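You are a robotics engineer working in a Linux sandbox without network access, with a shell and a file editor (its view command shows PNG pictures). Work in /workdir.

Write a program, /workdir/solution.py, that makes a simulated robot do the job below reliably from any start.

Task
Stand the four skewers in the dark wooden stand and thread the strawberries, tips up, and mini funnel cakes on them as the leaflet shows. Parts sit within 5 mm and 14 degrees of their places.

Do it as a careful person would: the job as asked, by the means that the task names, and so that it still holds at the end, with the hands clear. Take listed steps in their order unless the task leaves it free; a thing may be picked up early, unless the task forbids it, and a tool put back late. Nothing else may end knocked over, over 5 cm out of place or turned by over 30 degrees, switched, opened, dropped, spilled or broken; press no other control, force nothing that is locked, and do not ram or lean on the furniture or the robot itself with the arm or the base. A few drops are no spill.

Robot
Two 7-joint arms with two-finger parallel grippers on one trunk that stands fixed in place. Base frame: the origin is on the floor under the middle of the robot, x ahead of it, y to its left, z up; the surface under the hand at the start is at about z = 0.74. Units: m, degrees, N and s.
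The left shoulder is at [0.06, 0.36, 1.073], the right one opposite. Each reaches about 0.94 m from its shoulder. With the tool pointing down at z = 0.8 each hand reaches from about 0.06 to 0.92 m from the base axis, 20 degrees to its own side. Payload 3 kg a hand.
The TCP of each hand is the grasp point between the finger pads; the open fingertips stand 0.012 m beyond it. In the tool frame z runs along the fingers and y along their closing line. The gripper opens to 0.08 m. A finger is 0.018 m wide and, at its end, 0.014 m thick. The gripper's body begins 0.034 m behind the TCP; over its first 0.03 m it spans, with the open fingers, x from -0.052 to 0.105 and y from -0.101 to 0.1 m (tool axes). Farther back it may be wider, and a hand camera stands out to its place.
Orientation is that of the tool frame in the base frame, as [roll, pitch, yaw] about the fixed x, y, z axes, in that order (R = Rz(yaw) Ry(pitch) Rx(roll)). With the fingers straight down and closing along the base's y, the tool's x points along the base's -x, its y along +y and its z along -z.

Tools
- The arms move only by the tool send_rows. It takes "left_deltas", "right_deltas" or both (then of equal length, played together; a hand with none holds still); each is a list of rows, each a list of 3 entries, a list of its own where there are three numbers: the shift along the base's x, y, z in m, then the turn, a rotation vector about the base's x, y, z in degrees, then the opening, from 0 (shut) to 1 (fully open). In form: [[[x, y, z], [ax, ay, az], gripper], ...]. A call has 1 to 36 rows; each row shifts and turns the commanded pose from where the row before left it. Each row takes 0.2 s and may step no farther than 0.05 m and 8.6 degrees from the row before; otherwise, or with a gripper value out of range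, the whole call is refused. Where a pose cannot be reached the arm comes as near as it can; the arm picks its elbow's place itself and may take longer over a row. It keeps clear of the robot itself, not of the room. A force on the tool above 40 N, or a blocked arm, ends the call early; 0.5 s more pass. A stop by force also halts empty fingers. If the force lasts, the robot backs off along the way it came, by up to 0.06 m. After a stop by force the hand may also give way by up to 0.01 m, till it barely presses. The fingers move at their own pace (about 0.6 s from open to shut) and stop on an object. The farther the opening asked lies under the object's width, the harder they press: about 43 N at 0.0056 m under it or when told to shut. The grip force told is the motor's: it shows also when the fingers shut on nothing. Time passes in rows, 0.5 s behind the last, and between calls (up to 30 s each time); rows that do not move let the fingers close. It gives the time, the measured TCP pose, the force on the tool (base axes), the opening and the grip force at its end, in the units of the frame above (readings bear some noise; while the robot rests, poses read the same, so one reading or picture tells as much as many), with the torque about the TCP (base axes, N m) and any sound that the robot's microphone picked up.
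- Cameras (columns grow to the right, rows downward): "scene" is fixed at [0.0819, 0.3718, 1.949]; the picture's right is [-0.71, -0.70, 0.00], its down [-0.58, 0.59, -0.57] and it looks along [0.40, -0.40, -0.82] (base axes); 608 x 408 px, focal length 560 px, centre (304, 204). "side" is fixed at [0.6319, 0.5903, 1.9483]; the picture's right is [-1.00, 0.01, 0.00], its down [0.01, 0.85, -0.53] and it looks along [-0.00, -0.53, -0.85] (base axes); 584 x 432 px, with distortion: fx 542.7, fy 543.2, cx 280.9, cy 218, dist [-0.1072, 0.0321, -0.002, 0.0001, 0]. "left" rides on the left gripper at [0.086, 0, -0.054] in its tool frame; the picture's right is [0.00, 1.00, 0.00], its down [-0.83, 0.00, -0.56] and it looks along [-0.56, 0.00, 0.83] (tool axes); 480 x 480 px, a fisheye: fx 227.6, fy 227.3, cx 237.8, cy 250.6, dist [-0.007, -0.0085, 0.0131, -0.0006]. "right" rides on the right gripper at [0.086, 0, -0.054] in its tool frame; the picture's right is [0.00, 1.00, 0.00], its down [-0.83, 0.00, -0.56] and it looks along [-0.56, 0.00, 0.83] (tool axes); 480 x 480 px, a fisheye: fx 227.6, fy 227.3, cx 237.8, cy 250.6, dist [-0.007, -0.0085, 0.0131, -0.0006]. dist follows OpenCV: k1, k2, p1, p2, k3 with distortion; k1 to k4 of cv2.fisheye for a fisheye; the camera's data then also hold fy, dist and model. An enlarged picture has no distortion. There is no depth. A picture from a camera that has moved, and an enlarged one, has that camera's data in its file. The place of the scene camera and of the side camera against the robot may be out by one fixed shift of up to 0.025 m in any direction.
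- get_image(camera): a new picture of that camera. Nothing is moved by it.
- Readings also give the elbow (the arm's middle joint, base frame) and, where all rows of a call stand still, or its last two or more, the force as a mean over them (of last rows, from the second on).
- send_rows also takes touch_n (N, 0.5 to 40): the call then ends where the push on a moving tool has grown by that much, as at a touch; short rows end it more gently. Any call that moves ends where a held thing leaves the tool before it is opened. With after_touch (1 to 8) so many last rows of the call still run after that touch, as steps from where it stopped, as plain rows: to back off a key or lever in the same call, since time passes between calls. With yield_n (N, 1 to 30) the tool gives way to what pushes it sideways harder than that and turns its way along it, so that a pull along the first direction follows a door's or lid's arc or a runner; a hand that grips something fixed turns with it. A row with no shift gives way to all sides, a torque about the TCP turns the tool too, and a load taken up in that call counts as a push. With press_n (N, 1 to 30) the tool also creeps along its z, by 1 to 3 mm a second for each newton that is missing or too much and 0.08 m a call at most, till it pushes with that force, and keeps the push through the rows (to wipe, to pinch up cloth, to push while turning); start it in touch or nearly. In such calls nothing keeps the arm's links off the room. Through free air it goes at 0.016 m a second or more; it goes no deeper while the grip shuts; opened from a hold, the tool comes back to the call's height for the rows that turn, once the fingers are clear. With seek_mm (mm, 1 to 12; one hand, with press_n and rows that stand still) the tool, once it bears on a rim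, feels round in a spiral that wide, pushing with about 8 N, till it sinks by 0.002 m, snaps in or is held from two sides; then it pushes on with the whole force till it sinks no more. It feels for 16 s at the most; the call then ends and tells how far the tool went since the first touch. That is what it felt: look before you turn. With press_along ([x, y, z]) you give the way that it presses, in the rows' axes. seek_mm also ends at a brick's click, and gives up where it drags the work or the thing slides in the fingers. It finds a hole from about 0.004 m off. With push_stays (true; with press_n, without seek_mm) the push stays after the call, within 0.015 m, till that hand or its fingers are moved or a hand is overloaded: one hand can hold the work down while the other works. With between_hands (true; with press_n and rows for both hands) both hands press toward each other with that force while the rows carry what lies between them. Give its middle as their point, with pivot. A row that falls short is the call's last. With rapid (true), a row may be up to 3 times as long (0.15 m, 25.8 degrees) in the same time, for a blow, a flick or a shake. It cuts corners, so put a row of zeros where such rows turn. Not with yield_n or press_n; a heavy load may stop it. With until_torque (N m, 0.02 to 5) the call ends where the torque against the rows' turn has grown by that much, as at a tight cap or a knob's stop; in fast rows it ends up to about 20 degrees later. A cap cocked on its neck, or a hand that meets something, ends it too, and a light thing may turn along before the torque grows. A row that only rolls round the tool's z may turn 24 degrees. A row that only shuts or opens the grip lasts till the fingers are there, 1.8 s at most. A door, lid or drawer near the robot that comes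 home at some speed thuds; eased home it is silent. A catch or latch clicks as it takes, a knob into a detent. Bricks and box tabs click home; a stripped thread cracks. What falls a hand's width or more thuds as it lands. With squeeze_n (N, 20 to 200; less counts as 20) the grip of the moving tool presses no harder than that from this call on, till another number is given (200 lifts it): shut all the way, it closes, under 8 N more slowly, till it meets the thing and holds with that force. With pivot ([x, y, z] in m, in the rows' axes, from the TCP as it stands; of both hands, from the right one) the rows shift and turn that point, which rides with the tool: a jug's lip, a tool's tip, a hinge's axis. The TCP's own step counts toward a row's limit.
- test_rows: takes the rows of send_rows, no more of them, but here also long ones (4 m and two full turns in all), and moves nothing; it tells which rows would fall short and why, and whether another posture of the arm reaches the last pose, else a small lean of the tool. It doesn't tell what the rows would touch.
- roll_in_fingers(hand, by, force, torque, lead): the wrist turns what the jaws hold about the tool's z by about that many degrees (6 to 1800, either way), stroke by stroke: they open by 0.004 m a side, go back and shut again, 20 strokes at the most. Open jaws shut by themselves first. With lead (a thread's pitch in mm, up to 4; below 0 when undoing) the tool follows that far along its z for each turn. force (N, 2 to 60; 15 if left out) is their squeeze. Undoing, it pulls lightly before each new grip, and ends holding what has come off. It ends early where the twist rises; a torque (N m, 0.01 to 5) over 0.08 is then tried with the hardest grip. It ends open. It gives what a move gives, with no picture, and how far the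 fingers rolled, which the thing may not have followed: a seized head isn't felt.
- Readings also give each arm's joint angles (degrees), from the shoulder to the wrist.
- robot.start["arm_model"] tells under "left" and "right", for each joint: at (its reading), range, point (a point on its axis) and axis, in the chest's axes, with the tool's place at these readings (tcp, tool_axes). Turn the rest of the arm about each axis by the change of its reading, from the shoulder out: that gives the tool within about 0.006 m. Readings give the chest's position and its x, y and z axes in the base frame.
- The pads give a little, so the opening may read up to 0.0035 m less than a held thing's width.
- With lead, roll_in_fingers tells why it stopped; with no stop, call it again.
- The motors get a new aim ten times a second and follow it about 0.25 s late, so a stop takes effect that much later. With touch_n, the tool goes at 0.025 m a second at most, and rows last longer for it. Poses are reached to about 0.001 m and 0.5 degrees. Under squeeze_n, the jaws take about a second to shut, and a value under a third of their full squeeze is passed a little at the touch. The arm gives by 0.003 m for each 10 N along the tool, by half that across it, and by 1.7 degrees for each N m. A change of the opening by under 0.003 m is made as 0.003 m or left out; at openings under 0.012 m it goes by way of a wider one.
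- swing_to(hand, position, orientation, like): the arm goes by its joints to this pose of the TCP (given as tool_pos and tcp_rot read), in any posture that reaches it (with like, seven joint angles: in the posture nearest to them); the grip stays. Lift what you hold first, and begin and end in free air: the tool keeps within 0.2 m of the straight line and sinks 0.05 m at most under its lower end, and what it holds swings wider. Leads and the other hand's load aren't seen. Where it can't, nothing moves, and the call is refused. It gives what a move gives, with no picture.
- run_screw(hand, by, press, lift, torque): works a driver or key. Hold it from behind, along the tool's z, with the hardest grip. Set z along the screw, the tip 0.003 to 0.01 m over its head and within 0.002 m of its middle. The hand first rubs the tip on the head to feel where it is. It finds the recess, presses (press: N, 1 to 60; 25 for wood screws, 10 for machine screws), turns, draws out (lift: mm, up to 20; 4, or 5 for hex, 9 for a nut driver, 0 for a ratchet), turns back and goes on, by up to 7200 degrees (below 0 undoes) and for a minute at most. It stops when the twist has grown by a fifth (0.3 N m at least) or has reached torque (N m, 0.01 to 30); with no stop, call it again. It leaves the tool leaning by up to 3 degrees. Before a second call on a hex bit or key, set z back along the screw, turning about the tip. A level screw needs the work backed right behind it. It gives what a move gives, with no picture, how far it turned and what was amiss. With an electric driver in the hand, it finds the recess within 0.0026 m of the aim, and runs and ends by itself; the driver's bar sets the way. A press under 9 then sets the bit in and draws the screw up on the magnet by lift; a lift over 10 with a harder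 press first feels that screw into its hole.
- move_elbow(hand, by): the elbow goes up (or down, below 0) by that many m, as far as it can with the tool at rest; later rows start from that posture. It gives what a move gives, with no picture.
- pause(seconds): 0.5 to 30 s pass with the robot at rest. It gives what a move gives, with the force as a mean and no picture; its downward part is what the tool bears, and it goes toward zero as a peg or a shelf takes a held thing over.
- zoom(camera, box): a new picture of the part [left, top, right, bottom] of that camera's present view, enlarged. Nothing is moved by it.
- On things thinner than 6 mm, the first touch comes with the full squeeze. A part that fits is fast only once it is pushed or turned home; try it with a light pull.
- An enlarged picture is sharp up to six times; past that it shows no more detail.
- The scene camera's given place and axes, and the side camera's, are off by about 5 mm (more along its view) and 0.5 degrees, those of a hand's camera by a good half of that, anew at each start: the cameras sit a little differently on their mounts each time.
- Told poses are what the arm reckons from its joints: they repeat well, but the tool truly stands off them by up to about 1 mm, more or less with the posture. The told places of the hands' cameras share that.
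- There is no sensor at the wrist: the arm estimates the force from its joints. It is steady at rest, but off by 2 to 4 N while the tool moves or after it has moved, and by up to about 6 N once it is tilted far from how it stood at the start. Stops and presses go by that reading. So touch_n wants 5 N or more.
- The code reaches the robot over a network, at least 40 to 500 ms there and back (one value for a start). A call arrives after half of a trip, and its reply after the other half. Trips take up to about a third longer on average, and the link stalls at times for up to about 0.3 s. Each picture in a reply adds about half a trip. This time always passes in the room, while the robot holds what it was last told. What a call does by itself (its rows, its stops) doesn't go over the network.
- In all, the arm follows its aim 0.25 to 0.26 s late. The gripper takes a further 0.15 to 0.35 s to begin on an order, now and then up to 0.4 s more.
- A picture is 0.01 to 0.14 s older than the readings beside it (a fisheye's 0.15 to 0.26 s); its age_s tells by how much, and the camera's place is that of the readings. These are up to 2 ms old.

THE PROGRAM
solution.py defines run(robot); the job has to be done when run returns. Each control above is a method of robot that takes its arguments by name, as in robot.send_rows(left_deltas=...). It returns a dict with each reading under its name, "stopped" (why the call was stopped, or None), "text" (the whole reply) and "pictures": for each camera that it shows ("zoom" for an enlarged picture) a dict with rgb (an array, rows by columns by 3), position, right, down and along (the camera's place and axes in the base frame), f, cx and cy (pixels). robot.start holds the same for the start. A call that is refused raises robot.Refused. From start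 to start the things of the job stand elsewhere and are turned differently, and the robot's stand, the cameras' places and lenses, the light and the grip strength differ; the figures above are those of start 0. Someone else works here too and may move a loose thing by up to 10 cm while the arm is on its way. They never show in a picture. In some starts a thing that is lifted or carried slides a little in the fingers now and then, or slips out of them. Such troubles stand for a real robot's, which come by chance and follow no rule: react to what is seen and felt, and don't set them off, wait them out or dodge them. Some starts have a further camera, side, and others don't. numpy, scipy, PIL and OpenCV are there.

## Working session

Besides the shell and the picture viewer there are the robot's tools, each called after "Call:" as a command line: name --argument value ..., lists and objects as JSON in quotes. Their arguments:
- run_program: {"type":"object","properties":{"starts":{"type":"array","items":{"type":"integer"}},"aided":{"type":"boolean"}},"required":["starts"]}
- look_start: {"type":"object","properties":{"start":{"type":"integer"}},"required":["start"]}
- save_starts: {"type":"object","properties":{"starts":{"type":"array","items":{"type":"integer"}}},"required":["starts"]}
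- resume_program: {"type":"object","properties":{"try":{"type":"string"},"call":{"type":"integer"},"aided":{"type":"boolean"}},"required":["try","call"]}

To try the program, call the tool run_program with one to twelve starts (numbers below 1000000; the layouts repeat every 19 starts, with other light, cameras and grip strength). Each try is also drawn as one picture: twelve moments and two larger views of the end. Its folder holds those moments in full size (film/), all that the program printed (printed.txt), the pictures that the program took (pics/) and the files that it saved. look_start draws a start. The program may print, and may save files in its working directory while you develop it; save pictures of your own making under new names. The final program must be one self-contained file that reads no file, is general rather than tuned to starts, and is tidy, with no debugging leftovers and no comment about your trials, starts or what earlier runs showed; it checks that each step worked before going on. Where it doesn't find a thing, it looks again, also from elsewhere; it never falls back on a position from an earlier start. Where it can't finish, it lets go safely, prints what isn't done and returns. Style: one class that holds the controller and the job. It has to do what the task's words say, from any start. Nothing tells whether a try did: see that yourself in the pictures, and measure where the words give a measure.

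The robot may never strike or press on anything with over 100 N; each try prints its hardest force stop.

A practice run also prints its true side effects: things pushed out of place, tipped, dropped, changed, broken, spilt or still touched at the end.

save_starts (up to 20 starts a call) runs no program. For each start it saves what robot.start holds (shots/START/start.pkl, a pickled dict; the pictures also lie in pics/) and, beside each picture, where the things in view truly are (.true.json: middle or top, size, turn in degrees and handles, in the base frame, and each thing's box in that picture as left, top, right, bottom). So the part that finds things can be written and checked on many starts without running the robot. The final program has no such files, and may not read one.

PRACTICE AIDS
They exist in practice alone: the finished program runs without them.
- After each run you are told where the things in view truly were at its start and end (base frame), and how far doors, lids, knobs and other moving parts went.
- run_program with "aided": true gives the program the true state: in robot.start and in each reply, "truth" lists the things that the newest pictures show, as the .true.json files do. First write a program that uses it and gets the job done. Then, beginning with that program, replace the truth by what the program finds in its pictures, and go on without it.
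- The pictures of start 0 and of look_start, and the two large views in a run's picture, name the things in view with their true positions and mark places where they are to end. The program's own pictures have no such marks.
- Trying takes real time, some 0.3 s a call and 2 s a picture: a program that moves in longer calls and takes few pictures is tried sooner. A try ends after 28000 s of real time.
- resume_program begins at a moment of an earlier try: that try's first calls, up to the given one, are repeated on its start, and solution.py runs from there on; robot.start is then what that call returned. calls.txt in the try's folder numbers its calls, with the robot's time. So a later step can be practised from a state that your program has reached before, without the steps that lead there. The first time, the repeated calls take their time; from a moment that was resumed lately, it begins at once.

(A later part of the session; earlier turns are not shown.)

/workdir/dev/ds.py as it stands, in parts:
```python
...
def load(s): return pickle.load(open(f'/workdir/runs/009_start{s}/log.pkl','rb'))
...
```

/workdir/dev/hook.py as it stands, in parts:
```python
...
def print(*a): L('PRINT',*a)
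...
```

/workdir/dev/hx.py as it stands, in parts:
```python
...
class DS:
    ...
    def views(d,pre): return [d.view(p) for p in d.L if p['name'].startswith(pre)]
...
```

Call:
run_program --starts '[64,66,82,83,84,85,86,87,88,89,90,91]' --aided true

```text
start 64: the program ran to its end; ended at 1279 s after 830 calls; force stops 0; side effects: none; picture: runs/041_start64/film.png
truly, at the start (base frame, m): bamboo skewer middle [0.6, 0.025, 0.818], turned -90.0 degrees; cored strawberry middle [0.585, 0.101, 0.769], turned 165.0 degrees; mini funnel cake middle [0.522, -0.245, 0.748], turned -61.0 degrees; cored strawberry middle [0.519, 0.13, 0.757], turned -108.0 degrees; bamboo skewer middle [0.6, -0.045, 0.818], turned -90.0 degrees; mini funnel cake middle [0.646, -0.426, 0.76], turned -18.0 degrees; cored strawberry middle [0.649, 0.267, 0.769], turned -62.0 degrees; mini funnel cake middle [0.624, -0.522, 0.756], turned 3.0 degrees; bamboo skewer middle [0.6, -0.115, 0.818], turned -90.0 degrees; mini funnel cake middle [0.736, -0.348, 0.76], turned 81.0 degrees; cored strawberry middle [0.707, 0.395, 0.756], turned 0.0 degrees; mini funnel cake middle [0.843, -0.371, 0.76], turned 127.0 degrees; bamboo skewer middle [0.6, -0.185, 0.818], turned -90.0 degrees; cored strawberry middle [0.748, 0.181, 0.769], turned 9.0 degrees; mini funnel cake middle [0.734, -0.439, 0.76], turned -109.0 degrees; cored strawberry middle [0.822, 0.294, 0.769], turned -44.0 degrees
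truly, at the end (base frame, m): bamboo skewer middle [0.74, -0.118, 0.828], turned -135.0 degrees; cored strawberry middle [0.739, -0.194, 0.815], turned 111.0 degrees; mini funnel cake middle [0.74, -0.117, 0.806], turned -2.0 degrees; cored strawberry middle [0.74, -0.041, 0.831], turned 146.0 degrees; bamboo skewer middle [0.74, -0.194, 0.828], turned -87.0 degrees; mini funnel cake middle [0.74, -0.042, 0.856], turned 11.0 degrees; cored strawberry middle [0.739, -0.118, 0.831], turned -53.0 degrees; mini funnel cake middle [0.741, -0.119, 0.856], turned -22.0 degrees; bamboo skewer middle [0.74, 0.034, 0.828], turned -85.0 degrees; mini funnel cake middle [0.74, -0.04, 0.806], turned 107.0 degrees; cored strawberry middle [0.741, -0.194, 0.865], turned 146.0 degrees; mini funnel cake middle [0.739, 0.034, 0.84], turned 136.0 degrees; bamboo skewer middle [0.74, -0.042, 0.828], turned -96.0 degrees; cored strawberry middle [0.74, 0.033, 0.815], turned 0.0 degrees; mini funnel cake middle [0.74, -0.193, 0.84], turned -92.0 degrees; cored strawberry middle [0.74, 0.034, 0.865], turned -64.0 degrees

start 66: the program ran to its end; ended at 1572 s after 1087 calls; force stops 0; side effects: none; picture: runs/041_start66/film.png
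truly, at the start (base frame, m): bamboo skewer middle [0.55, -0.075, 0.818], turned -90.0 degrees; cored strawberry middle [0.602, 0.096, 0.769], turned 47.0 degrees; mini funnel cake middle [0.494, -0.364, 0.758], turned 4.0 degrees; cored strawberry middle [0.454, -0.013, 0.757], turned -27.0 degrees; bamboo skewer middle [0.55, -0.145, 0.818], turned -90.0 degrees; mini funnel cake middle [0.496, -0.452, 0.759], turned -13.0 degrees; cored strawberry middle [0.577, 0.01, 0.769], turned 145.0 degrees; mini funnel cake middle [0.555, -0.599, 0.76], turned -150.0 degrees; bamboo skewer middle [0.55, -0.215, 0.818], turned -90.0 degrees; mini funnel cake middle [0.769, -0.402, 0.76], turned 28.0 degrees; cored strawberry middle [0.696, 0.191, 0.769], turned -170.0 degrees; mini funnel cake middle [0.733, -0.621, 0.756], turned -54.0 degrees; bamboo skewer middle [0.55, -0.285, 0.818], turned -90.0 degrees; cored strawberry middle [0.64, 0.177, 0.769], turned -87.0 degrees; mini funnel cake middle [0.783, -0.498, 0.76], turned 44.0 degrees; cored strawberry middle [0.786, 0.235, 0.769], turned 88.0 degrees
truly, at the end (base frame, m): bamboo skewer middle [0.69, -0.066, 0.828], turned -82.0 degrees; cored strawberry middle [0.69, -0.142, 0.831], turned 20.0 degrees; mini funnel cake middle [0.691, -0.219, 0.806], turned 179.0 degrees; cored strawberry middle [0.69, -0.218, 0.831], turned 26.0 degrees; bamboo skewer middle [0.69, -0.142, 0.828], turned -72.0 degrees; mini funnel cake middle [0.69, -0.066, 0.84], turned 112.0 degrees; cored strawberry middle [0.691, -0.294, 0.815], turned 104.0 degrees; mini funnel cake middle [0.69, -0.142, 0.856], turned -108.0 degrees; bamboo skewer middle [0.69, -0.217, 0.828], turned -61.0 degrees; mini funnel cake middle [0.691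, -0.143, 0.806], turned 46.0 degrees; cored strawberry middle [0.69, -0.065, 0.865], turned 171.0 degrees; mini funnel cake middle [0.69, -0.219, 0.856], turned -80.0 degrees; bamboo skewer middle [0.69, -0.294, 0.828], turned -66.0 degrees; cored strawberry middle [0.691, -0.067, 0.815], turned -169.0 degrees; mini funnel cake middle [0.69, -0.295, 0.84], turned 83.0 degrees; cored strawberry middle [0.691, -0.293, 0.865], turned 38.0 degrees

start 82: the program ran to its end; ended at 1219 s after 873 calls; force stops 0; side effects: none; picture: runs/041_start82/film.png
truly, at the start (base frame, m): bamboo skewer middle [0.55, 0.025, 0.818], turned -90.0 degrees; cored strawberry middle [0.588, 0.297, 0.769], turned -175.0 degrees; mini funnel cake middle [0.579, -0.267, 0.76], turned 159.0 degrees; cored strawberry middle [0.471, 0.107, 0.757], turned -102.0 degrees; bamboo skewer middle [0.55, -0.045, 0.818], turned -90.0 degrees; mini funnel cake middle [0.602, -0.373, 0.76], turned -23.0 degrees; cored strawberry middle [0.531, 0.135, 0.769], turned 114.0 degrees; mini funnel cake middle [0.595, -0.451, 0.76], turned 44.0 degrees; bamboo skewer middle [0.55, -0.115, 0.818], turned -90.0 degrees; mini funnel cake middle [0.779, -0.307, 0.76], turned 59.0 degrees; cored strawberry middle [0.76, 0.171, 0.769], turned -17.0 degrees; mini funnel cake middle [0.69, -0.379, 0.76], turned 178.0 degrees; bamboo skewer middle [0.55, -0.185, 0.818], turned -90.0 degrees; cored strawberry middle [0.675, 0.222, 0.769], turned 57.0 degrees; mini funnel cake middle [0.744, -0.457, 0.76], turned 105.0 degrees; cored strawberry middle [0.681, 0.336, 0.769], turned -172.0 degrees
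truly, at the end (base frame, m): bamboo skewer middle [0.69, 0.034, 0.828], turned -63.0 degrees; cored strawberry middle [0.691, 0.034, 0.865], turned 168.0 degrees; mini funnel cake middle [0.69, -0.043, 0.806], turned 172.0 degrees; cored strawberry middle [0.691, -0.194, 0.815], turned 152.0 degrees; bamboo skewer middle [0.69, -0.042, 0.828], turned -75.0 degrees; mini funnel cake middle [0.69, -0.195, 0.84], turned -5.0 degrees; cored strawberry middle [0.69, -0.118, 0.831], turned 96.0 degrees; mini funnel cake middle [0.69, -0.042, 0.856], turned 86.0 degrees; bamboo skewer middle [0.69, -0.118, 0.828], turned -93.0 degrees; mini funnel cake middle [0.69, -0.117, 0.806], turned 82.0 degrees; cored strawberry middle [0.69, 0.035, 0.815], turned -41.0 degrees; mini funnel cake middle [0.69, 0.033, 0.84], turned -143.0 degrees; bamboo skewer middle [0.69, -0.194, 0.828], turned -74.0 degrees; cored strawberry middle [0.69, -0.042, 0.831], turned 24.0 degrees; mini funnel cake middle [0.689, -0.118, 0.856], turned 141.0 degrees; cored strawberry middle [0.691, -0.195, 0.865], turned 164.0 degrees

start 83: the program ran to its end; ended at 1248 s after 845 calls; force stops 0; side effects: none; picture: runs/041_start83/film.png
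truly, at the start (base frame, m): bamboo skewer middle [0.6, 0.025, 0.818], turned -90.0 degrees; cored strawberry middle [0.585, 0.101, 0.769], turned 165.0 degrees; mini funnel cake middle [0.522, -0.245, 0.748], turned -61.0 degrees; cored strawberry middle [0.519, 0.13, 0.757], turned -108.0 degrees; bamboo skewer middle [0.6, -0.045, 0.818], turned -90.0 degrees; mini funnel cake middle [0.646, -0.426, 0.76], turned -18.0 degrees; cored strawberry middle [0.649, 0.267, 0.769], turned -62.0 degrees; mini funnel cake middle [0.624, -0.522, 0.756], turned 3.0 degrees; bamboo skewer middle [0.6, -0.115, 0.818], turned -90.0 degrees; mini funnel cake middle [0.736, -0.348, 0.76], turned 81.0 degrees; cored strawberry middle [0.707, 0.394, 0.756], turned 0.0 degrees; mini funnel cake middle [0.843, -0.371, 0.76], turned 127.0 degrees; bamboo skewer middle [0.6, -0.185, 0.818], turned -90.0 degrees; cored strawberry middle [0.748, 0.181, 0.769], turned 9.0 degrees; mini funnel cake middle [0.734, -0.439, 0.76], turned -109.0 degrees; cored strawberry middle [0.822, 0.294, 0.769], turned -45.0 degrees
truly, at the end (base frame, m): bamboo skewer middle [0.74, 0.034, 0.828], turned -52.0 degrees; cored strawberry middle [0.739, -0.193, 0.815], turned 109.0 degrees; mini funnel cake middle [0.741, -0.117, 0.806], turned -3.0 degrees; cored strawberry middle [0.741, -0.042, 0.831], turned 141.0 degrees; bamboo skewer middle [0.74, -0.042, 0.828], turned -65.0 degrees; mini funnel cake middle [0.74, -0.043, 0.856], turned 12.0 degrees; cored strawberry middle [0.741, -0.119, 0.831], turned -56.0 degrees; mini funnel cake middle [0.739, -0.119, 0.856], turned 107.0 degrees; bamboo skewer middle [0.74, -0.118, 0.828], turned -74.0 degrees; mini funnel cake middle [0.741, -0.041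, 0.806], turned 110.0 degrees; cored strawberry middle [0.74, -0.193, 0.865], turned 147.0 degrees; mini funnel cake middle [0.74, 0.034, 0.84], turned 138.0 degrees; bamboo skewer middle [0.74, -0.194, 0.828], turned -80.0 degrees; cored strawberry middle [0.739, 0.033, 0.815], turned 5.0 degrees; mini funnel cake middle [0.74, -0.193, 0.84], turned -87.0 degrees; cored strawberry middle [0.74, 0.033, 0.865], turned -67.0 degrees

start 84: the program ran to its end; ended at 1085 s after 915 calls; force stops 0; side effects: none; picture: runs/041_start84/film.png
truly, at the start (base frame, m): bamboo skewer middle [0.55, -0.125, 0.818], turned -90.0 degrees; cored strawberry middle [0.604, 0.079, 0.769], turned 176.0 degrees; mini funnel cake middle [0.507, -0.441, 0.76], turned -32.0 degrees; cored strawberry middle [0.457, -0.011, 0.756], turned -100.0 degrees; bamboo skewer middle [0.55, -0.195, 0.818], turned -90.0 degrees; mini funnel cake middle [0.556, -0.516, 0.76], turned -90.0 degrees; cored strawberry middle [0.601, 0.181, 0.769], turned 134.0 degrees; mini funnel cake middle [0.582, -0.675, 0.755], turned 55.0 degrees; bamboo skewer middle [0.55, -0.265, 0.818], turned -90.0 degrees; mini funnel cake middle [0.684, -0.512, 0.76], turned 126.0 degrees; cored strawberry middle [0.629, 0.024, 0.769], turned 170.0 degrees; mini funnel cake middle [0.788, -0.54, 0.76], turned 31.0 degrees; bamboo skewer middle [0.55, -0.335, 0.818], turned -90.0 degrees; cored strawberry middle [0.79, 0.029, 0.769], turned -150.0 degrees; mini funnel cake middle [0.724, -0.622, 0.76], turned 163.0 degrees; cored strawberry middle [0.69, 0.087, 0.769], turned 50.0 degrees
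truly, at the end (base frame, m): bamboo skewer middle [0.69, -0.116, 0.828], turned -124.0 degrees; cored strawberry middle [0.69, -0.268, 0.831], turned 179.0 degrees; mini funnel cake middle [0.69, -0.192, 0.806], turned 28.0 degrees; cored strawberry middle [0.691, -0.344, 0.815], turned 154.0 degrees; bamboo skewer middle [0.69, -0.192, 0.828], turned -79.0 degrees; mini funnel cake middle [0.69, -0.115, 0.84], turned -45.0 degrees; cored strawberry middle [0.691, -0.115, 0.865], turned 109.0 degrees; mini funnel cake middle [0.691, -0.267, 0.856], turned 50.0 degrees; bamboo skewer middle [0.69, -0.268, 0.828], turned -90.0 degrees; mini funnel cake middle [0.689, -0.268, 0.806], turned 153.0 degrees; cored strawberry middle [0.691, -0.115, 0.815], turned 146.0 degrees; mini funnel cake middle [0.69, -0.345, 0.84], turned 67.0 degrees; bamboo skewer middle [0.69, -0.344, 0.828], turned -122.0 degrees; cored strawberry middle [0.691, -0.343, 0.865], turned -81.0 degrees; mini funnel cake middle [0.69, -0.193, 0.856], turned -156.0 degrees; cored strawberry middle [0.689, -0.192, 0.831], turned 47.0 degrees

start 85: the program ran to its end; ended at 1136 s after 984 calls; force stops 0; side effects: none; picture: runs/041_start85/film.png
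truly, at the start (base frame, m): bamboo skewer middle [0.55, -0.075, 0.818], turned -90.0 degrees; cored strawberry middle [0.602, 0.096, 0.769], turned 47.0 degrees; mini funnel cake middle [0.494, -0.364, 0.758], turned 4.0 degrees; cored strawberry middle [0.454, -0.013, 0.757], turned -27.0 degrees; bamboo skewer middle [0.55, -0.145, 0.818], turned -90.0 degrees; mini funnel cake middle [0.496, -0.452, 0.759], turned -13.0 degrees; cored strawberry middle [0.577, 0.01, 0.769], turned 145.0 degrees; mini funnel cake middle [0.555, -0.599, 0.76], turned -150.0 degrees; bamboo skewer middle [0.55, -0.215, 0.818], turned -90.0 degrees; mini funnel cake middle [0.769, -0.402, 0.76], turned 28.0 degrees; cored strawberry middle [0.696, 0.191, 0.769], turned -170.0 degrees; mini funnel cake middle [0.733, -0.621, 0.756], turned -54.0 degrees; bamboo skewer middle [0.55, -0.285, 0.818], turned -90.0 degrees; cored strawberry middle [0.64, 0.177, 0.769], turned -87.0 degrees; mini funnel cake middle [0.783, -0.498, 0.76], turned 44.0 degrees; cored strawberry middle [0.786, 0.235, 0.769], turned 88.0 degrees
truly, at the end (base frame, m): bamboo skewer middle [0.69, -0.066, 0.828], turned -81.0 degrees; cored strawberry middle [0.689, -0.142, 0.831], turned 23.0 degrees; mini funnel cake middle [0.69, -0.22, 0.806], turned 113.0 degrees; cored strawberry middle [0.689, -0.219, 0.831], turned 23.0 degrees; bamboo skewer middle [0.69, -0.142, 0.828], turned -89.0 degrees; mini funnel cake middle [0.69, -0.068, 0.84], turned 177.0 degrees; cored strawberry middle [0.69, -0.293, 0.815], turned 107.0 degrees; mini funnel cake middle [0.69, -0.143, 0.856], turned -111.0 degrees; bamboo skewer middle [0.69, -0.218, 0.828], turned -95.0 degrees; mini funnel cake middle [0.689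, -0.142, 0.806], turned 66.0 degrees; cored strawberry middle [0.69, -0.066, 0.815], turned 167.0 degrees; mini funnel cake middle [0.69, -0.219, 0.856], turned -78.0 degrees; bamboo skewer middle [0.69, -0.294, 0.828], turned -105.0 degrees; cored strawberry middle [0.69, -0.294, 0.865], turned -122.0 degrees; mini funnel cake middle [0.69, -0.295, 0.84], turned 83.0 degrees; cored strawberry middle [0.69, -0.067, 0.865], turned 89.0 degrees

start 86: the program ran to its end; ended at 1240 s after 830 calls; force stops 0; side effects: none; picture: runs/041_start86/film.png
truly, at the start (base frame, m): bamboo skewer middle [0.55, -0.025, 0.818], turned -90.0 degrees; cored strawberry middle [0.59, 0.293, 0.769], turned 86.0 degrees; mini funnel cake middle [0.518, -0.311, 0.76], turned 114.0 degrees; cored strawberry middle [0.475, 0.115, 0.757], turned -58.0 degrees; bamboo skewer middle [0.55, -0.095, 0.818], turned -90.0 degrees; mini funnel cake middle [0.602, -0.423, 0.76], turned -23.0 degrees; cored strawberry middle [0.541, 0.083, 0.769], turned 11.0 degrees; mini funnel cake middle [0.571, -0.541, 0.76], turned -169.0 degrees; bamboo skewer middle [0.55, -0.165, 0.818], turned -90.0 degrees; mini funnel cake middle [0.783, -0.557, 0.76], turned 74.0 degrees; cored strawberry middle [0.753, 0.123, 0.769], turned 172.0 degrees; mini funnel cake middle [0.709, -0.352, 0.76], turned 146.0 degrees; bamboo skewer middle [0.55, -0.235, 0.818], turned -90.0 degrees; cored strawberry middle [0.778, 0.283, 0.769], turned -46.0 degrees; mini funnel cake middle [0.764, -0.431, 0.76], turned -1.0 degrees; cored strawberry middle [0.692, 0.111, 0.769], turned 138.0 degrees
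truly, at the end (base frame, m): bamboo skewer middle [0.69, -0.016, 0.828], turned -84.0 degrees; cored strawberry middle [0.69, -0.244, 0.865], turned 96.0 degrees; mini funnel cake middle [0.69, -0.167, 0.806], turned 124.0 degrees; cored strawberry middle [0.69, -0.169, 0.831], turned -169.0 degrees; bamboo skewer middle [0.69, -0.092, 0.828], turned -67.0 degrees; mini funnel cake middle [0.69, -0.243, 0.84], turned 1.0 degrees; cored strawberry middle [0.69, -0.244, 0.815], turned -41.0 degrees; mini funnel cake middle [0.689, -0.093, 0.856], turned -127.0 degrees; bamboo skewer middle [0.69, -0.168, 0.828], turned -73.0 degrees; mini funnel cake middle [0.689, -0.169, 0.856], turned 122.0 degrees; cored strawberry middle [0.69, -0.092, 0.831], turned 111.0 degrees; mini funnel cake middle [0.69, -0.093, 0.806], turned 163.0 degrees; bamboo skewer middle [0.69, -0.244, 0.828], turned -65.0 degrees; cored strawberry middle [0.69, -0.017, 0.865], turned -51.0 degrees; mini funnel cake middle [0.69, -0.017, 0.84], turned 31.0 degrees; cored strawberry middle [0.69, -0.017, 0.815], turned -161.0 degrees

start 87: the program ran to its end; ended at 1135 s after 901 calls; force stops 0; side effects: none; picture: runs/041_start87/film.png
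truly, at the start (base frame, m): bamboo skewer middle [0.55, -0.075, 0.818], turned -90.0 degrees; cored strawberry middle [0.538, 0.073, 0.769], turned -146.0 degrees; mini funnel cake middle [0.477, -0.326, 0.754], turned 92.0 degrees; cored strawberry middle [0.483, -0.004, 0.763], turned -52.0 degrees; bamboo skewer middle [0.55, -0.145, 0.818], turned -90.0 degrees; mini funnel cake middle [0.566, -0.501, 0.76], turned -56.0 degrees; cored strawberry middle [0.602, 0.142, 0.769], turned 160.0 degrees; mini funnel cake middle [0.575, -0.644, 0.748], turned -7.0 degrees; bamboo skewer middle [0.55, -0.215, 0.818], turned -90.0 degrees; mini funnel cake middle [0.697, -0.401, 0.76], turned 111.0 degrees; cored strawberry middle [0.697, 0.041, 0.769], turned 111.0 degrees; mini funnel cake middle [0.69, -0.479, 0.76], turned 178.0 degrees; bamboo skewer middle [0.55, -0.285, 0.818], turned -90.0 degrees; cored strawberry middle [0.701, 0.108, 0.769], turned -15.0 degrees; mini funnel cake middle [0.732, -0.622, 0.756], turned -20.0 degrees; cored strawberry middle [0.753, 0.179, 0.769], turned 91.0 degrees
truly, at the end (base frame, m): bamboo skewer middle [0.69, -0.066, 0.828], turned -71.0 degrees; cored strawberry middle [0.69, -0.219, 0.831], turned -174.0 degrees; mini funnel cake middle [0.69, -0.218, 0.806], turned 178.0 degrees; cored strawberry middle [0.691, -0.142, 0.831], turned 116.0 degrees; bamboo skewer middle [0.69, -0.142, 0.828], turned -123.0 degrees; mini funnel cake middle [0.69, -0.294, 0.84], turned -43.0 degrees; cored strawberry middle [0.69, -0.067, 0.865], turned 149.0 degrees; mini funnel cake middle [0.691, -0.143, 0.856], turned -40.0 degrees; bamboo skewer middle [0.69, -0.218, 0.828], turned -130.0 degrees; mini funnel cake middle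 [0.69, -0.144, 0.806], turned 118.0 degrees; cored strawberry middle [0.691, -0.295, 0.815], turned 109.0 degrees; mini funnel cake middle [0.69, -0.067, 0.84], turned -148.0 degrees; bamboo skewer middle [0.69, -0.294, 0.828], turned -124.0 degrees; cored strawberry middle [0.69, -0.065, 0.815], turned -29.0 degrees; mini funnel cake middle [0.69, -0.22, 0.856], turned -17.0 degrees; cored strawberry middle [0.691, -0.293, 0.865], turned 25.0 degrees

start 88: the program ran to its end; ended at 1353 s after 803 calls; force stops 0; side effects: none; picture: runs/041_start88/film.png
truly, at the start (base frame, m): bamboo skewer middle [0.6, -0.025, 0.818], turned -90.0 degrees; cored strawberry middle [0.533, 0.069, 0.763], turned -131.0 degrees; mini funnel cake middle [0.617, -0.319, 0.76], turned -172.0 degrees; cored strawberry middle [0.559, 0.142, 0.769], turned -89.0 degrees; bamboo skewer middle [0.6, -0.095, 0.818], turned -90.0 degrees; mini funnel cake middle [0.625, -0.478, 0.76], turned 105.0 degrees; cored strawberry middle [0.617, 0.249, 0.769], turned 167.0 degrees; mini funnel cake middle [0.645, -0.57, 0.756], turned -87.0 degrees; bamboo skewer middle [0.6, -0.165, 0.818], turned -90.0 degrees; mini funnel cake middle [0.734, -0.369, 0.76], turned -72.0 degrees; cored strawberry middle [0.669, 0.178, 0.769], turned 70.0 degrees; mini funnel cake middle [0.72, -0.547, 0.76], turned -106.0 degrees; bamboo skewer middle [0.6, -0.235, 0.818], turned -90.0 degrees; cored strawberry middle [0.765, 0.163, 0.769], turned -55.0 degrees; mini funnel cake middle [0.824, -0.469, 0.76], turned 156.0 degrees; cored strawberry middle [0.832, 0.235, 0.769], turned 81.0 degrees
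truly, at the end (base frame, m): bamboo skewer middle [0.74, -0.244, 0.828], turned -144.0 degrees; cored strawberry middle [0.739, -0.244, 0.815], turned 117.0 degrees; mini funnel cake middle [0.739, -0.091, 0.806], turned -155.0 degrees; cored strawberry middle [0.74, -0.092, 0.831], turned -114.0 degrees; bamboo skewer middle [0.74, -0.168, 0.828], turned -106.0 degrees; mini funnel cake middle [0.74, -0.243, 0.84], turned 119.0 degrees; cored strawberry middle [0.74, -0.016, 0.865], turned 95.0 degrees; mini funnel cake middle [0.74, -0.169, 0.856], turned 159.0 degrees; bamboo skewer middle [0.74, -0.015, 0.828], turned -65.0 degrees; mini funnel cake middle [0.74, -0.167, 0.806], turned -50.0 degrees; cored strawberry middle [0.74, -0.167, 0.831], turned 69.0 degrees; mini funnel cake middle [0.739, -0.092, 0.856], turned -67.0 degrees; bamboo skewer middle [0.74, -0.091, 0.828], turned -97.0 degrees; cored strawberry middle [0.74, -0.015, 0.815], turned -52.0 degrees; mini funnel cake middle [0.741, -0.015, 0.84], turned -167.0 degrees; cored strawberry middle [0.741, -0.244, 0.865], turned 23.0 degrees

start 89: the program ran to its end; ended at 1149 s after 929 calls; force stops 0; side effects: none; picture: runs/041_start89/film.png
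truly, at the start (base frame, m): bamboo skewer middle [0.55, -0.075, 0.818], turned -90.0 degrees; cored strawberry middle [0.58, 0.096, 0.769], turned -162.0 degrees; mini funnel cake middle [0.585, -0.354, 0.76], turned -173.0 degrees; cored strawberry middle [0.51, 0.096, 0.769], turned -170.0 degrees; bamboo skewer middle [0.55, -0.145, 0.818], turned -90.0 degrees; mini funnel cake middle [0.61, -0.527, 0.76], turned 114.0 degrees; cored strawberry middle [0.573, 0.22, 0.769], turned -172.0 degrees; mini funnel cake middle [0.574, -0.619, 0.757], turned 111.0 degrees; bamboo skewer middle [0.55, -0.215, 0.818], turned -90.0 degrees; mini funnel cake middle [0.772, -0.48, 0.76], turned 3.0 degrees; cored strawberry middle [0.608, -0.025, 0.769], turned -40.0 degrees; mini funnel cake middle [0.722, -0.403, 0.76], turned -20.0 degrees; bamboo skewer middle [0.55, -0.285, 0.818], turned -90.0 degrees; cored strawberry middle [0.792, 0.055, 0.769], turned -121.0 degrees; mini funnel cake middle [0.768, -0.594, 0.76], turned 154.0 degrees; cored strawberry middle [0.757, 0.142, 0.769], turned -35.0 degrees
truly, at the end (base frame, m): bamboo skewer middle [0.69, -0.066, 0.828], turned -64.0 degrees; cored strawberry middle [0.691, -0.142, 0.831], turned -136.0 degrees; mini funnel cake middle [0.69, -0.143, 0.806], turned -179.0 degrees; cored strawberry middle [0.689, -0.219, 0.831], turned 155.0 degrees; bamboo skewer middle [0.691, -0.142, 0.828], turned -129.0 degrees; mini funnel cake middle [0.69, -0.294, 0.84], turned 139.0 degrees; cored strawberry middle [0.69, -0.066, 0.865], turned 164.0 degrees; mini funnel cake middle [0.69, -0.219, 0.856], turned -104.0 degrees; bamboo skewer middle [0.69, -0.218, 0.828], turned -82.0 degrees; mini funnel cake middle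 [0.69, -0.066, 0.84], turned 46.0 degrees; cored strawberry middle [0.69, -0.293, 0.815], turned 3.0 degrees; mini funnel cake middle [0.69, -0.217, 0.806], turned -25.0 degrees; bamboo skewer middle [0.69, -0.294, 0.828], turned -131.0 degrees; cored strawberry middle [0.69, -0.294, 0.865], turned 127.0 degrees; mini funnel cake middle [0.691, -0.142, 0.856], turned -174.0 degrees; cored strawberry middle [0.689, -0.066, 0.815], turned -49.0 degrees

start 90: the program ran to its end; ended at 1230 s after 834 calls; force stops 0; side effects: none; picture: runs/041_start90/film.png
truly, at the start (base frame, m): bamboo skewer middle [0.55, 0.075, 0.818], turned -90.0 degrees; cored strawberry middle [0.594, 0.443, 0.756], turned -35.0 degrees; mini funnel cake middle [0.559, -0.214, 0.76], turned 30.0 degrees; cored strawberry middle [0.52, 0.136, 0.769], turned 70.0 degrees; bamboo skewer middle [0.55, 0.005, 0.818], turned -90.0 degrees; mini funnel cake middle [0.582, -0.36, 0.76], turned -13.0 degrees; cored strawberry middle [0.57, 0.194, 0.769], turned 90.0 degrees; mini funnel cake middle [0.605, -0.449, 0.76], turned -120.0 degrees; bamboo skewer middle [0.55, -0.065, 0.818], turned -90.0 degrees; mini funnel cake middle [0.785, -0.284, 0.76], turned -2.0 degrees; cored strawberry middle [0.679, 0.231, 0.769], turned -147.0 degrees; mini funnel cake middle [0.725, -0.356, 0.76], turned -105.0 degrees; bamboo skewer middle [0.55, -0.135, 0.818], turned -90.0 degrees; cored strawberry middle [0.774, 0.215, 0.769], turned 143.0 degrees; mini funnel cake middle [0.783, -0.449, 0.76], turned -55.0 degrees; cored strawberry middle [0.687, 0.298, 0.769], turned -44.0 degrees
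truly, at the end (base frame, m): bamboo skewer middle [0.69, 0.084, 0.828], turned -64.0 degrees; cored strawberry middle [0.69, 0.085, 0.865], turned -107.0 degrees; mini funnel cake middle [0.688, 0.008, 0.806], turned 46.0 degrees; cored strawberry middle [0.691, -0.144, 0.815], turned 33.0 degrees; bamboo skewer middle [0.69, 0.008, 0.828], turned -75.0 degrees; mini funnel cake middle [0.69, -0.143, 0.84], turned -9.0 degrees; cored strawberry middle [0.691, -0.143, 0.865], turned 60.0 degrees; mini funnel cake middle [0.69, -0.067, 0.856], turned -90.0 degrees; bamboo skewer middle [0.69, -0.068, 0.828], turned -73.0 degrees; mini funnel cake middle [0.691, -0.067, 0.806], turned 61.0 degrees; cored strawberry middle [0.69, 0.084, 0.815], turned -152.0 degrees; mini funnel cake middle [0.691, 0.085, 0.84], turned -108.0 degrees; bamboo skewer middle [0.69, -0.144, 0.828], turned -79.0 degrees; cored strawberry middle [0.689, 0.008, 0.831], turned 112.0 degrees; mini funnel cake middle [0.689, 0.007, 0.856], turned 13.0 degrees; cored strawberry middle [0.69, -0.069, 0.831], turned -73.0 degrees

start 91: the program ran to its end; ended at 923 s after 766 calls; force stops 0; side effects: none; picture: runs/041_start91/film.png
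truly, at the start (base frame, m): bamboo skewer middle [0.55, 0.075, 0.818], turned -90.0 degrees; cored strawberry middle [0.575, 0.132, 0.769], turned 78.0 degrees; mini funnel cake middle [0.514, -0.195, 0.76], turned 87.0 degrees; cored strawberry middle [0.483, 0.177, 0.763], turned 158.0 degrees; bamboo skewer middle [0.55, 0.005, 0.818], turned -90.0 degrees; mini funnel cake middle [0.571, -0.488, 0.748], turned 162.0 degrees; cored strawberry middle [0.596, 0.324, 0.769], turned -9.0 degrees; mini funnel cake middle [0.557, -0.385, 0.76], turned -176.0 degrees; bamboo skewer middle [0.55, -0.065, 0.818], turned -90.0 degrees; mini funnel cake middle [0.775, -0.311, 0.76], turned 171.0 degrees; cored strawberry middle [0.623, 0.219, 0.769], turned 121.0 degrees; mini funnel cake middle [0.642, -0.387, 0.76], turned 160.0 degrees; bamboo skewer middle [0.55, -0.135, 0.818], turned -90.0 degrees; cored strawberry middle [0.699, 0.234, 0.769], turned 159.0 degrees; mini funnel cake middle [0.795, -0.429, 0.76], turned -111.0 degrees; cored strawberry middle [0.787, 0.365, 0.769], turned -139.0 degrees
truly, at the end (base frame, m): bamboo skewer middle [0.69, 0.084, 0.828], turned -69.0 degrees; cored strawberry middle [0.69, -0.144, 0.815], turned 36.0 degrees; mini funnel cake middle [0.689, 0.007, 0.806], turned 98.0 degrees; cored strawberry middle [0.691, -0.143, 0.865], turned 86.0 degrees; bamboo skewer middle [0.69, 0.008, 0.828], turned -87.0 degrees; mini funnel cake middle [0.69, -0.068, 0.856], turned 144.0 degrees; cored strawberry middle [0.689, -0.068, 0.831], turned -40.0 degrees; mini funnel cake middle [0.689, -0.145, 0.84], turned -162.0 degrees; bamboo skewer middle [0.69, -0.068, 0.828], turned -97.0 degrees; mini funnel cake middle [0.689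, -0.068, 0.806], turned -149.0 degrees; cored strawberry middle [0.69, 0.008, 0.831], turned 111.0 degrees; mini funnel cake middle [0.69, 0.084, 0.84], turned -93.0 degrees; bamboo skewer middle [0.69, -0.144, 0.828], turned -125.0 degrees; cored strawberry middle [0.69, 0.084, 0.815], turned 132.0 degrees; mini funnel cake middle [0.69, 0.007, 0.856], turned -35.0 degrees; cored strawberry middle [0.69, 0.083, 0.865], turned -132.0 degrees
```

```bash
cd /workdir
for r in runs/041*; do echo "## $r"; grep -E "PRINT|HARD|CRASH|MOVEFAIL|hand_over" $r/log.txt | grep -v "is seen at place" | cut -c1-150 | head -12; done
cat > dev/tilts.py <<'E'
import pickle,sys,glob
for r in sorted(glob.glob('/workdir/runs/'+sys.argv[1]+'*')):
    K=pickle.load(open(r+'/views.pkl','rb')); T={}
    for k in K[-40:]:
        for x in k['truth'] or []:
            if x['centre'][2]>0.8: T[(x['name'][-5:],round(x['centre'][1]/0.025),round(x['centre'][2],2))]=x
    last=K[-1]['truth']
    print(r[-12:],'berry tilts',[x['tilt'] for x in last if 'berry' in x['name']],'cake',[x['tilt'] for x in last if 'cake' in x['name']],'skewer',[x['tilt'] for x in last if 'skewer' in x['name']])
E
python3 dev/tilts.py 041; ls runs/041_start84 runs/041_start84/film
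```

```text
## runs/041_start64
## runs/041_start66
 412.5 PRINT Setback: the cake is not seen between the fingers
 532.3 PRINT Setback: the cake is not seen between the fingers
 989.3 PRINT Setback: the cake is not seen between the fingers
1395.8 PRINT Setback: the berry is not seen between the fingers
## runs/041_start82
 430.5 PRINT Setback: the berry has moved
 740.6 PRINT Setback: the berry is not seen between the fingers
1117.1    !HARD send_rows [(0.1, 0.0799), (3.4, 0.0508)]
1118.8    !HARD send_rows [(0.0, 0.0799), (3.2, 0.0508)]
1119.9    !HARD send_rows [(0.0, 0.0799), (3.3, 0.0508)]
1121.0    !HARD send_rows [(0.0, 0.0799), (2.7, 0.0508)]
1122.3    !HARD send_rows [(0.1, 0.0799), (3.1, 0.0508)]
1124.5    !HARD send_rows [(0.0, 0.0799), (3.5, 0.0508)]
1129.3    !HARD send_rows [(0.1, 0.0799), (3.2, 0.0508)]
1131.5    !HARD send_rows [(0.1, 0.0799), (3.5, 0.0508)]
1133.4    !HARD send_rows [(0.1, 0.0799), (2.9, 0.0508)]
## runs/041_start83
## runs/041_start84
 626.0 PRINT Setback: the berry has moved
 977.5 PRINT Setback: the berry has moved
## runs/041_start85
 199.5 PRINT Setback: the berry has moved
 394.9 PRINT Setback: the cake is not seen between the fingers
 598.2 PRINT Setback: the cake is not seen between the fingers
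## runs/041_start86
 551.9 PRINT Setback: the cake has moved
## runs/041_start87
 494.2    !HARD send_rows [(0.0, 0.0801), (2.8, 0.0517)]
 495.2    !HARD send_rows [(0.0, 0.0801), (2.8, 0.0517)]
 744.6 PRINT Setback: the berry is not seen between the fingers
 857.7 PRINT Setback: the cake has moved
## runs/041_start88
1084.6    !HARD send_rows [(0.0, 0.0503), (2.7, 0.0507)]
1087.4    !HARD send_rows [(0.1, 0.0503), (2.7, 0.0507)]
## runs/041_start89
 832.6 PRINT Setback: the cake is not seen between the fingers
 924.1 PRINT Setback: the cake has slid in the fingers
## runs/041_start90
## runs/041_start91
/041_start64 berry tilts [0, 0, 0, 0, 0, 0] cake [0, 0, 0, 0, 0, 0] skewer [0, 0, 0, 0]
/041_start66 berry tilts [0, 0, 0, 0, 0, 0] cake [0, 0, 0, 0, 0, 0] skewer [0, 0, 0, 0]
/041_start82 berry tilts [0, 0, 0, 0, 0, 0] cake [0, 0, 0, 0, 0, 0] skewer [0, 0, 0, 0]
/041_start83 berry tilts [0, 0, 0, 0, 0, 0] cake [0, 0, 0, 0, 0, 0] skewer [0, 0, 0, 0]
/041_start84 berry tilts [0, 0, 0, 0, 0, 0] cake [0, 0, 0, 0, 0, 0] skewer [0, 0, 0, 0]
/041_start85 berry tilts [0, 0, 0, 0, 0, 0] cake [0, 0, 0, 0, 0, 0] skewer [0, 0, 0, 0]
/041_start86 berry tilts [0, 0, 0, 0, 0, 0] cake [0, 0, 0, 0, 0, 0] skewer [0, 0, 0, 0]
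/041_start87 berry tilts [0, 0, 0, 0, 0, 0] cake [0, 0, 0, 0, 0, 0] skewer [0, 0, 0, 0]
/041_start88 berry tilts [0, 0, 0, 0, 0, 0] cake [0, 0, 0, 0, 0, 0] skewer [0, 0, 0, 0]
/041_start89 berry tilts [0, 0, 0, 0, 0, 0] cake [0, 0, 0, 0, 0, 0] skewer [0, 0, 0, 0]
/041_start90 berry tilts [0, 0, 0, 0, 0, 0] cake [0, 0, 0, 0, 0, 0] skewer [0, 0, 0, 0]
/041_start91 berry tilts [0, 0, 0, 0, 0, 0] cake [0, 0, 0, 0, 0, 0] skewer [0, 0, 0, 0]
runs/041_start84:
calls.txt
film
film.png
log.txt
pics
printed.txt
solution.py
views.pkl

runs/041_start84/film:
00_0s.png
01_41s.png
02_86s.png
03_121s.png
04_170s.png
05_239s.png
06_380s.png
07_529s.png
08_650s.png
09_761s.png
10_942s.png
11_1085s.png
```

View /workdir/runs/041_start84/film.png

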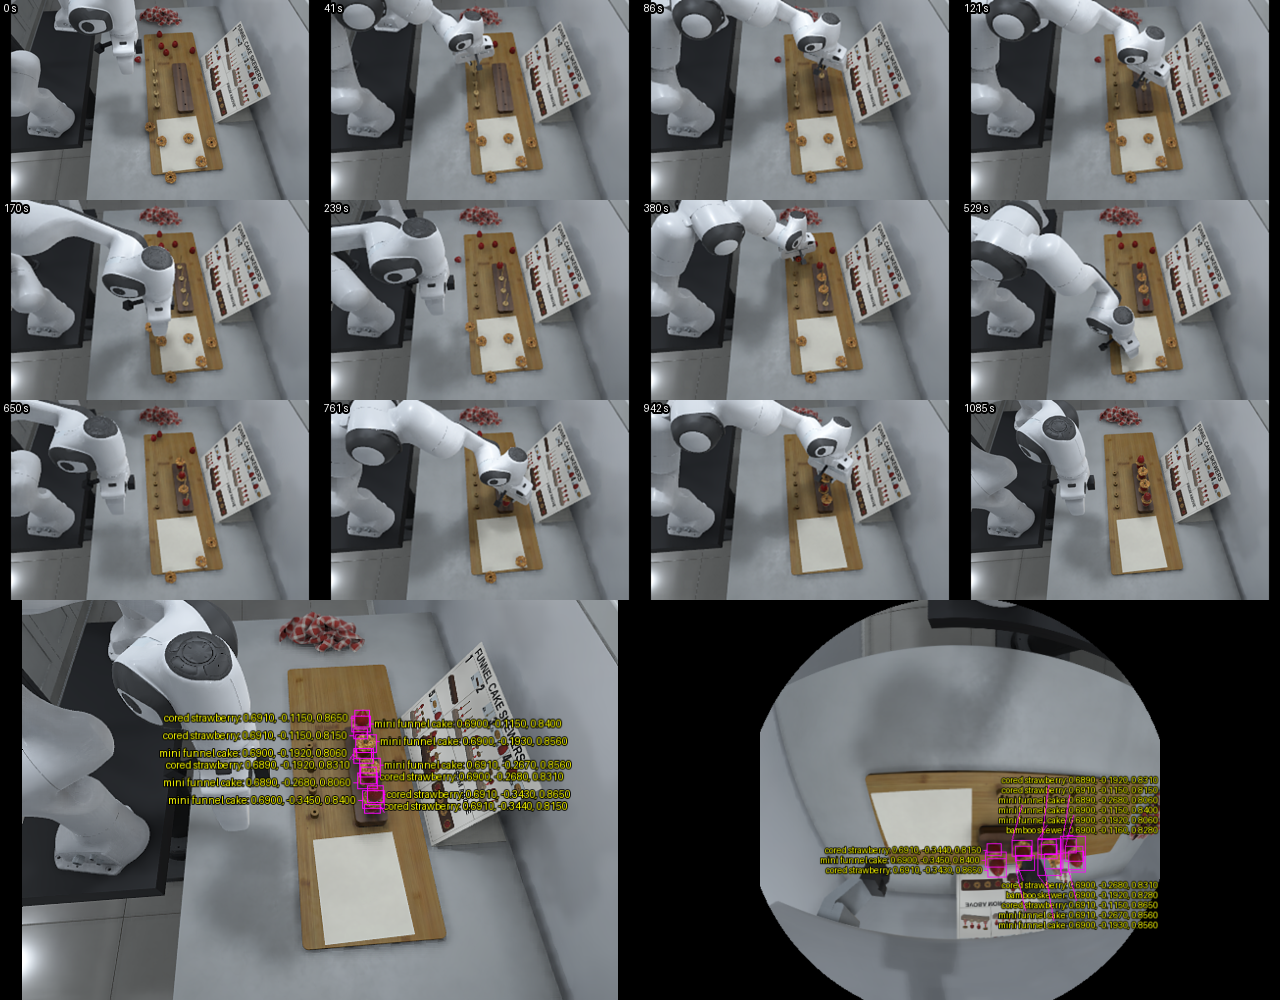

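```bash
cd /workdir; for r in runs/041_start{66,82,84,85,86,87,89}; do echo "## $r"; grep -B3 -E "PRINT Setback: the" $r/log.txt | grep -v "^--" | cut -c1-175; done
```

```text
## runs/041_start66
 391.8 grip (array([ 492.4, -364.5,  763.1]), [-1.2, 1.6, 3.2])
 412.5   grip 16 53.0/52.7:0.1 0.0 0.1 0.0 56.0/55.8:0.0 52.0/52.0:0.2 0.6 0.2 1.3 55.2/55.0:0.1 51.2/51.2:0.6 0.3 0.5 0.7
 412.5   held 112 cake[-2.9  0.  12.8] ax[ 19.6  -0.  -53.9] g1.004 m0.26 first 0.26 d [1. 0. 0.] gf 0.7 w 0.0512  err[ 4.2 -1.7  1.6] tilt 22
 412.5 PRINT Setback: the cake is not seen between the fingers
 527.9 thread 
 527.9    ! send_rows None ['heard: thud']
 532.3   held 135 cake[-4.  -0.1 17.4] ax[ 20.4   0.2 -53.5] g1.007 m0.26 first 0.20 d [-0.8 -0.   3.6] gf 0.1 w 0.05  err[ -2.4 -74.4 134.7] tilt 0
 532.3 PRINT Setback: the cake is not seen between the fingers
 983.8 thread 
 983.8    ! send_rows None ['heard: thud']
 989.3   held 234 cake[ 0.   0.  22.8] ax[  0.1   0.1 -57.3] g1.008 m0.23 first 0.16 d [0.4 0.  8.1] gf 0.2 w 0.051  err[  0.7 -73.5 131.3] tilt 0
 989.3 PRINT Setback: the cake is not seen between the fingers
1393.5   grip 11 46.5/46.0:0.0 42.0/42.0:0.2 38.2/38.0:0.0 0.4 0.2 0.3 41.3/41.0:0.0 37.3/37.5:0.6 1.3 1.1 1.2
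1393.5   held 317 berry[ 0.8  0.  14. ] ax[ -0.1   0.1 -57.3] g0.975 m0.92 first 0.92 d [ 0.6  0.1 -0. ] gf 1.2 w 0.0375  err[-0.8  1.7 -0.2] tilt 0
1395.8   held 318 berry[ 9.1 -0.   8.9] ax[-49.6   0.1 -28.7] g0.975 m0.35 first 0.25 d [-6.3 -0.1  3.4] gf 0.0 w 0.037  err[ 1.6 -4.6 27.4] tilt 0
1395.8 PRINT Setback: the berry is not seen between the fingers
## runs/041_start82
 425.6   plan right (0.0138, 0, 0) [530.4 134.1 765.8] yaw 59 lean [-0. -0.] c0.0 -> stand [ 689.2 -194.9  866. ] yaw 60 lean [-0.  0.] c0.0 j [60. 42. -8. 77.  7. 61. 51.]
 425.6 pick 
 430.5     fit [125] berry[530.3 134.1 752. ] ax[ 0.   0.  57.3] g1.000 m0.02 moved [-0.1  0.   0. ]  err[59.3 27.1 12. ] tilt 0
 430.5 PRINT Setback: the berry has moved
 735.7   held 194 berry[ 0.7  0.  14.5] ax[ -0.1   0.  -57.3] g1.001 m0.87 first 0.87 d [ 0.3 -0.   0.5] gf 0.3 w 0.0382  err[ 0.7 -0.8  5.3] tilt 0
 735.7 thread 
 740.6   held 195 berry[3.6 0.  9.1] ax[-20.    0.  -53.7] g1.001 m0.27 first 0.15 d [-3.  -0.  -4.3] gf 0.0 w 0.0382  err[  1.2 -74.8 125.7] tilt 0
 740.6 PRINT Setback: the berry is not seen between the fingers
## runs/041_start84
 621.1   plan right (0.0138, 0, 0) [604.3  79.6 765.8] yaw 86 lean [-0. -0.] c0.0 -> stand [ 689.9 -267.5  866. ] yaw 50 lean [-0.  0.] c0.0 j [46. 46. -0. 70.  0. 64. 45.]
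 621.1 pick 
 626.0     fit [191] berry[604.1  79.6 752. ] ax[ 0.   0.  57.3] g1.030 m0.03 moved [-0.2 -0.   0. ]  err[ 42.1 -69.4  -0. ] tilt 0
 626.0 PRINT Setback: the berry has moved
 967.1   plan right (0.0138, -20, 4) [790.9  28.5 769.6] yaw -10 lean [ -3.3 -19.7] c3.2 -> stand [ 689.3 -345.   866. ] yaw 60 lean [ 17.3 -10. ] c0.3 j [  0. -33. -12. 149. 
 967.1 pick 
 977.5     fit [286] berry[788.   29.2 752. ] ax[-0.   0.  57.3] g0.996 m0.73 moved [-4.3  1.  -0. ]  err[-2.   0.2 -0. ] tilt 0
 977.5 PRINT Setback: the berry has moved
## runs/041_start85
 196.2   plan left (0.0138, 0, 0) [640.1 177.4 765.8] yaw 6 lean [-0. -0.] c0.1 -> stand [688.9 -66.6 866. ] yaw -80 lean [-0. -0.] c0.0 j [ 11.  14.  -2. 123.   1.  43.   8.]
 196.2 pick 
 199.5     fit [83] berry[640.  177.4 752. ] ax[ 0.  -0.  57.3] g0.993 m0.03 moved [-0.1 -0.1 -0. ]  err[-56.  -13.6  -0. ] tilt 0
 199.5 PRINT Setback: the berry has moved
 373.5 grip (array([ 493. , -362.9,  766.3]), [-1.2, 0.6, 0.9])
 394.9   grip 21 52.1/51.9:0.1 0.0 0.0 0.2 55.2/54.9:0.0 51.2/51.1:0.1 0.8 0.5 0.7 54.3/54.1:0.1 50.3/50.3:0.9 0.6 0.4 0.8
 394.9   held 131 cake[-3.8 -0.  17.1] ax[ 19.5   0.  -53.9] g1.009 m0.08 first 0.08 d [ 0.8 -0.   0. ] gf 0.8 w 0.0503  err[5.9 0.3 0.5] tilt 22
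 394.9 PRINT Setback: the cake is not seen between the fingers
 576.6 grip (array([ 497.1, -453.3,  763.2]), [-1.0, -0.6, 0.5])
 598.2   grip 21 51.9/51.7:0.0 0.2 0.1 0.0 54.9/54.7:0.0 50.9/51.0:0.2 1.1 1.0 0.3 54.2/54.0:0.2 50.2/50.2:0.3 1.0 0.7 0.5
 598.2   held 186 cake[-1.4 -0.  13.4] ax[  9.9   0.  -56.4] g1.010 m0.33 first 0.33 d [ 0.2 -0.   0. ] gf 0.5 w 0.0501  err[ 2.7 -4.2 -0.5] tilt 28
 598.2 PRINT Setback: the cake is not seen between the fingers
## runs/041_start86
 547.4   plan right (0.0138, 0, 0) [ 601.1 -423.   765.8] yaw 41 lean [-0.  0.] c0.0 -> stand [689.3 -17.2 866. ] yaw 70 lean [-0.  0.] c0.0 j [ 56.  12. -52. 132.  15.  41.  
 547.4 pick 
 551.9     fit [145] cake[ 601.1 -423.   752. ] ax[-0.   0.  57.3] g0.991 m0.01 moved [-0.  0.  0.]  err[-89.9  26.   -0. ] tilt 0
 551.9 PRINT Setback: the cake has moved
## runs/041_start87
 742.8   grip 11 46.5/46.1:0.0 42.1/42.0:0.0 38.3/38.1:0.1 0.0 0.1 0.0 41.3/41.0:0.0 37.3/37.1:0.7 0.4 0.6 0.6
 742.8   held 208 berry[-0.1  0.  14.5] ax[ -0.1   0.  -57.3] g1.017 m0.96 first 0.96 d [0.2 0.  0. ] gf 0.6 w 0.0371  err[ 0.2  0.4 -0.1] tilt 0
 744.6   held 209 berry[-0.3  0.  26.1] ax[ -0.1  -0.  -57.3] g1.017 m0.27 first 0.17 d [-0.1 -0.  11.6] gf 0.0 w 0.0371  err[-3.2 -1.4 18.4] tilt 0
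 744.6 PRINT Setback: the berry is not seen between the fingers
 853.2   plan right (0.0138, 10, 0) [ 733.  -624.5  762.1] yaw 66 lean [10.   5.9] c1.1 -> stand [ 690.4 -142.1  866. ] yaw 130 lean [-7.7 -6.4] c0.2 j [-25.  46.  -7.  70.   
 853.2 pick 
 857.7     fit [243] cake[ 732.8 -620.1  749.1] ax[  1.7 -18.7  54.1] g0.995 m0.05 moved [ 0.2 -0.1  0. ]  err[45.  35.3  8.6] tilt 0
 857.7 PRINT Setback: the cake has moved
## runs/041_start89
 808.8 grip (array([ 573.2, -623.2,  764.1]), [0.0, 0.8, 0.2])
 832.6   grip 21 52.2/52.2:0.1 0.1 0.1 0.0 55.2/54.9:0.0 51.2/51.1:0.7 0.6 0.3 0.7 54.4/54.2:0.1 50.4/50.4:0.0 0.8 0.4 0.5
 832.6   held 236 cake[-1.6  0.  17.9] ax[ -0.1   0.  -57.3] g1.002 m0.34 first 0.34 d [-1.1  0.  -0. ] gf 0.5 w 0.0504  err[-0.   0.4 -1.8] tilt 22
 832.6 PRINT Setback: the cake is not seen between the fingers
 920.2   held 258 cake[ 0.1 -0.  14.3] ax[  1.2  -0.  -57.3] g0.997 m0.57 first 0.57 d [ 0.1 -0.  -0.3] gf 1.9 w 0.0514  err[-0.3  0.6  0.1] tilt 0
 920.2 thread 
 924.1   held 259 cake[ 2.7 -0.  17.1] ax[-17.2   0.  -54.6] g0.997 m0.60 first 0.31 d [0.1 0.  3.1] gf 0.7 w 0.0511  err[0.  0.5 3. ] tilt 1
 924.1 PRINT Setback: the cake has slid in the fingers
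```

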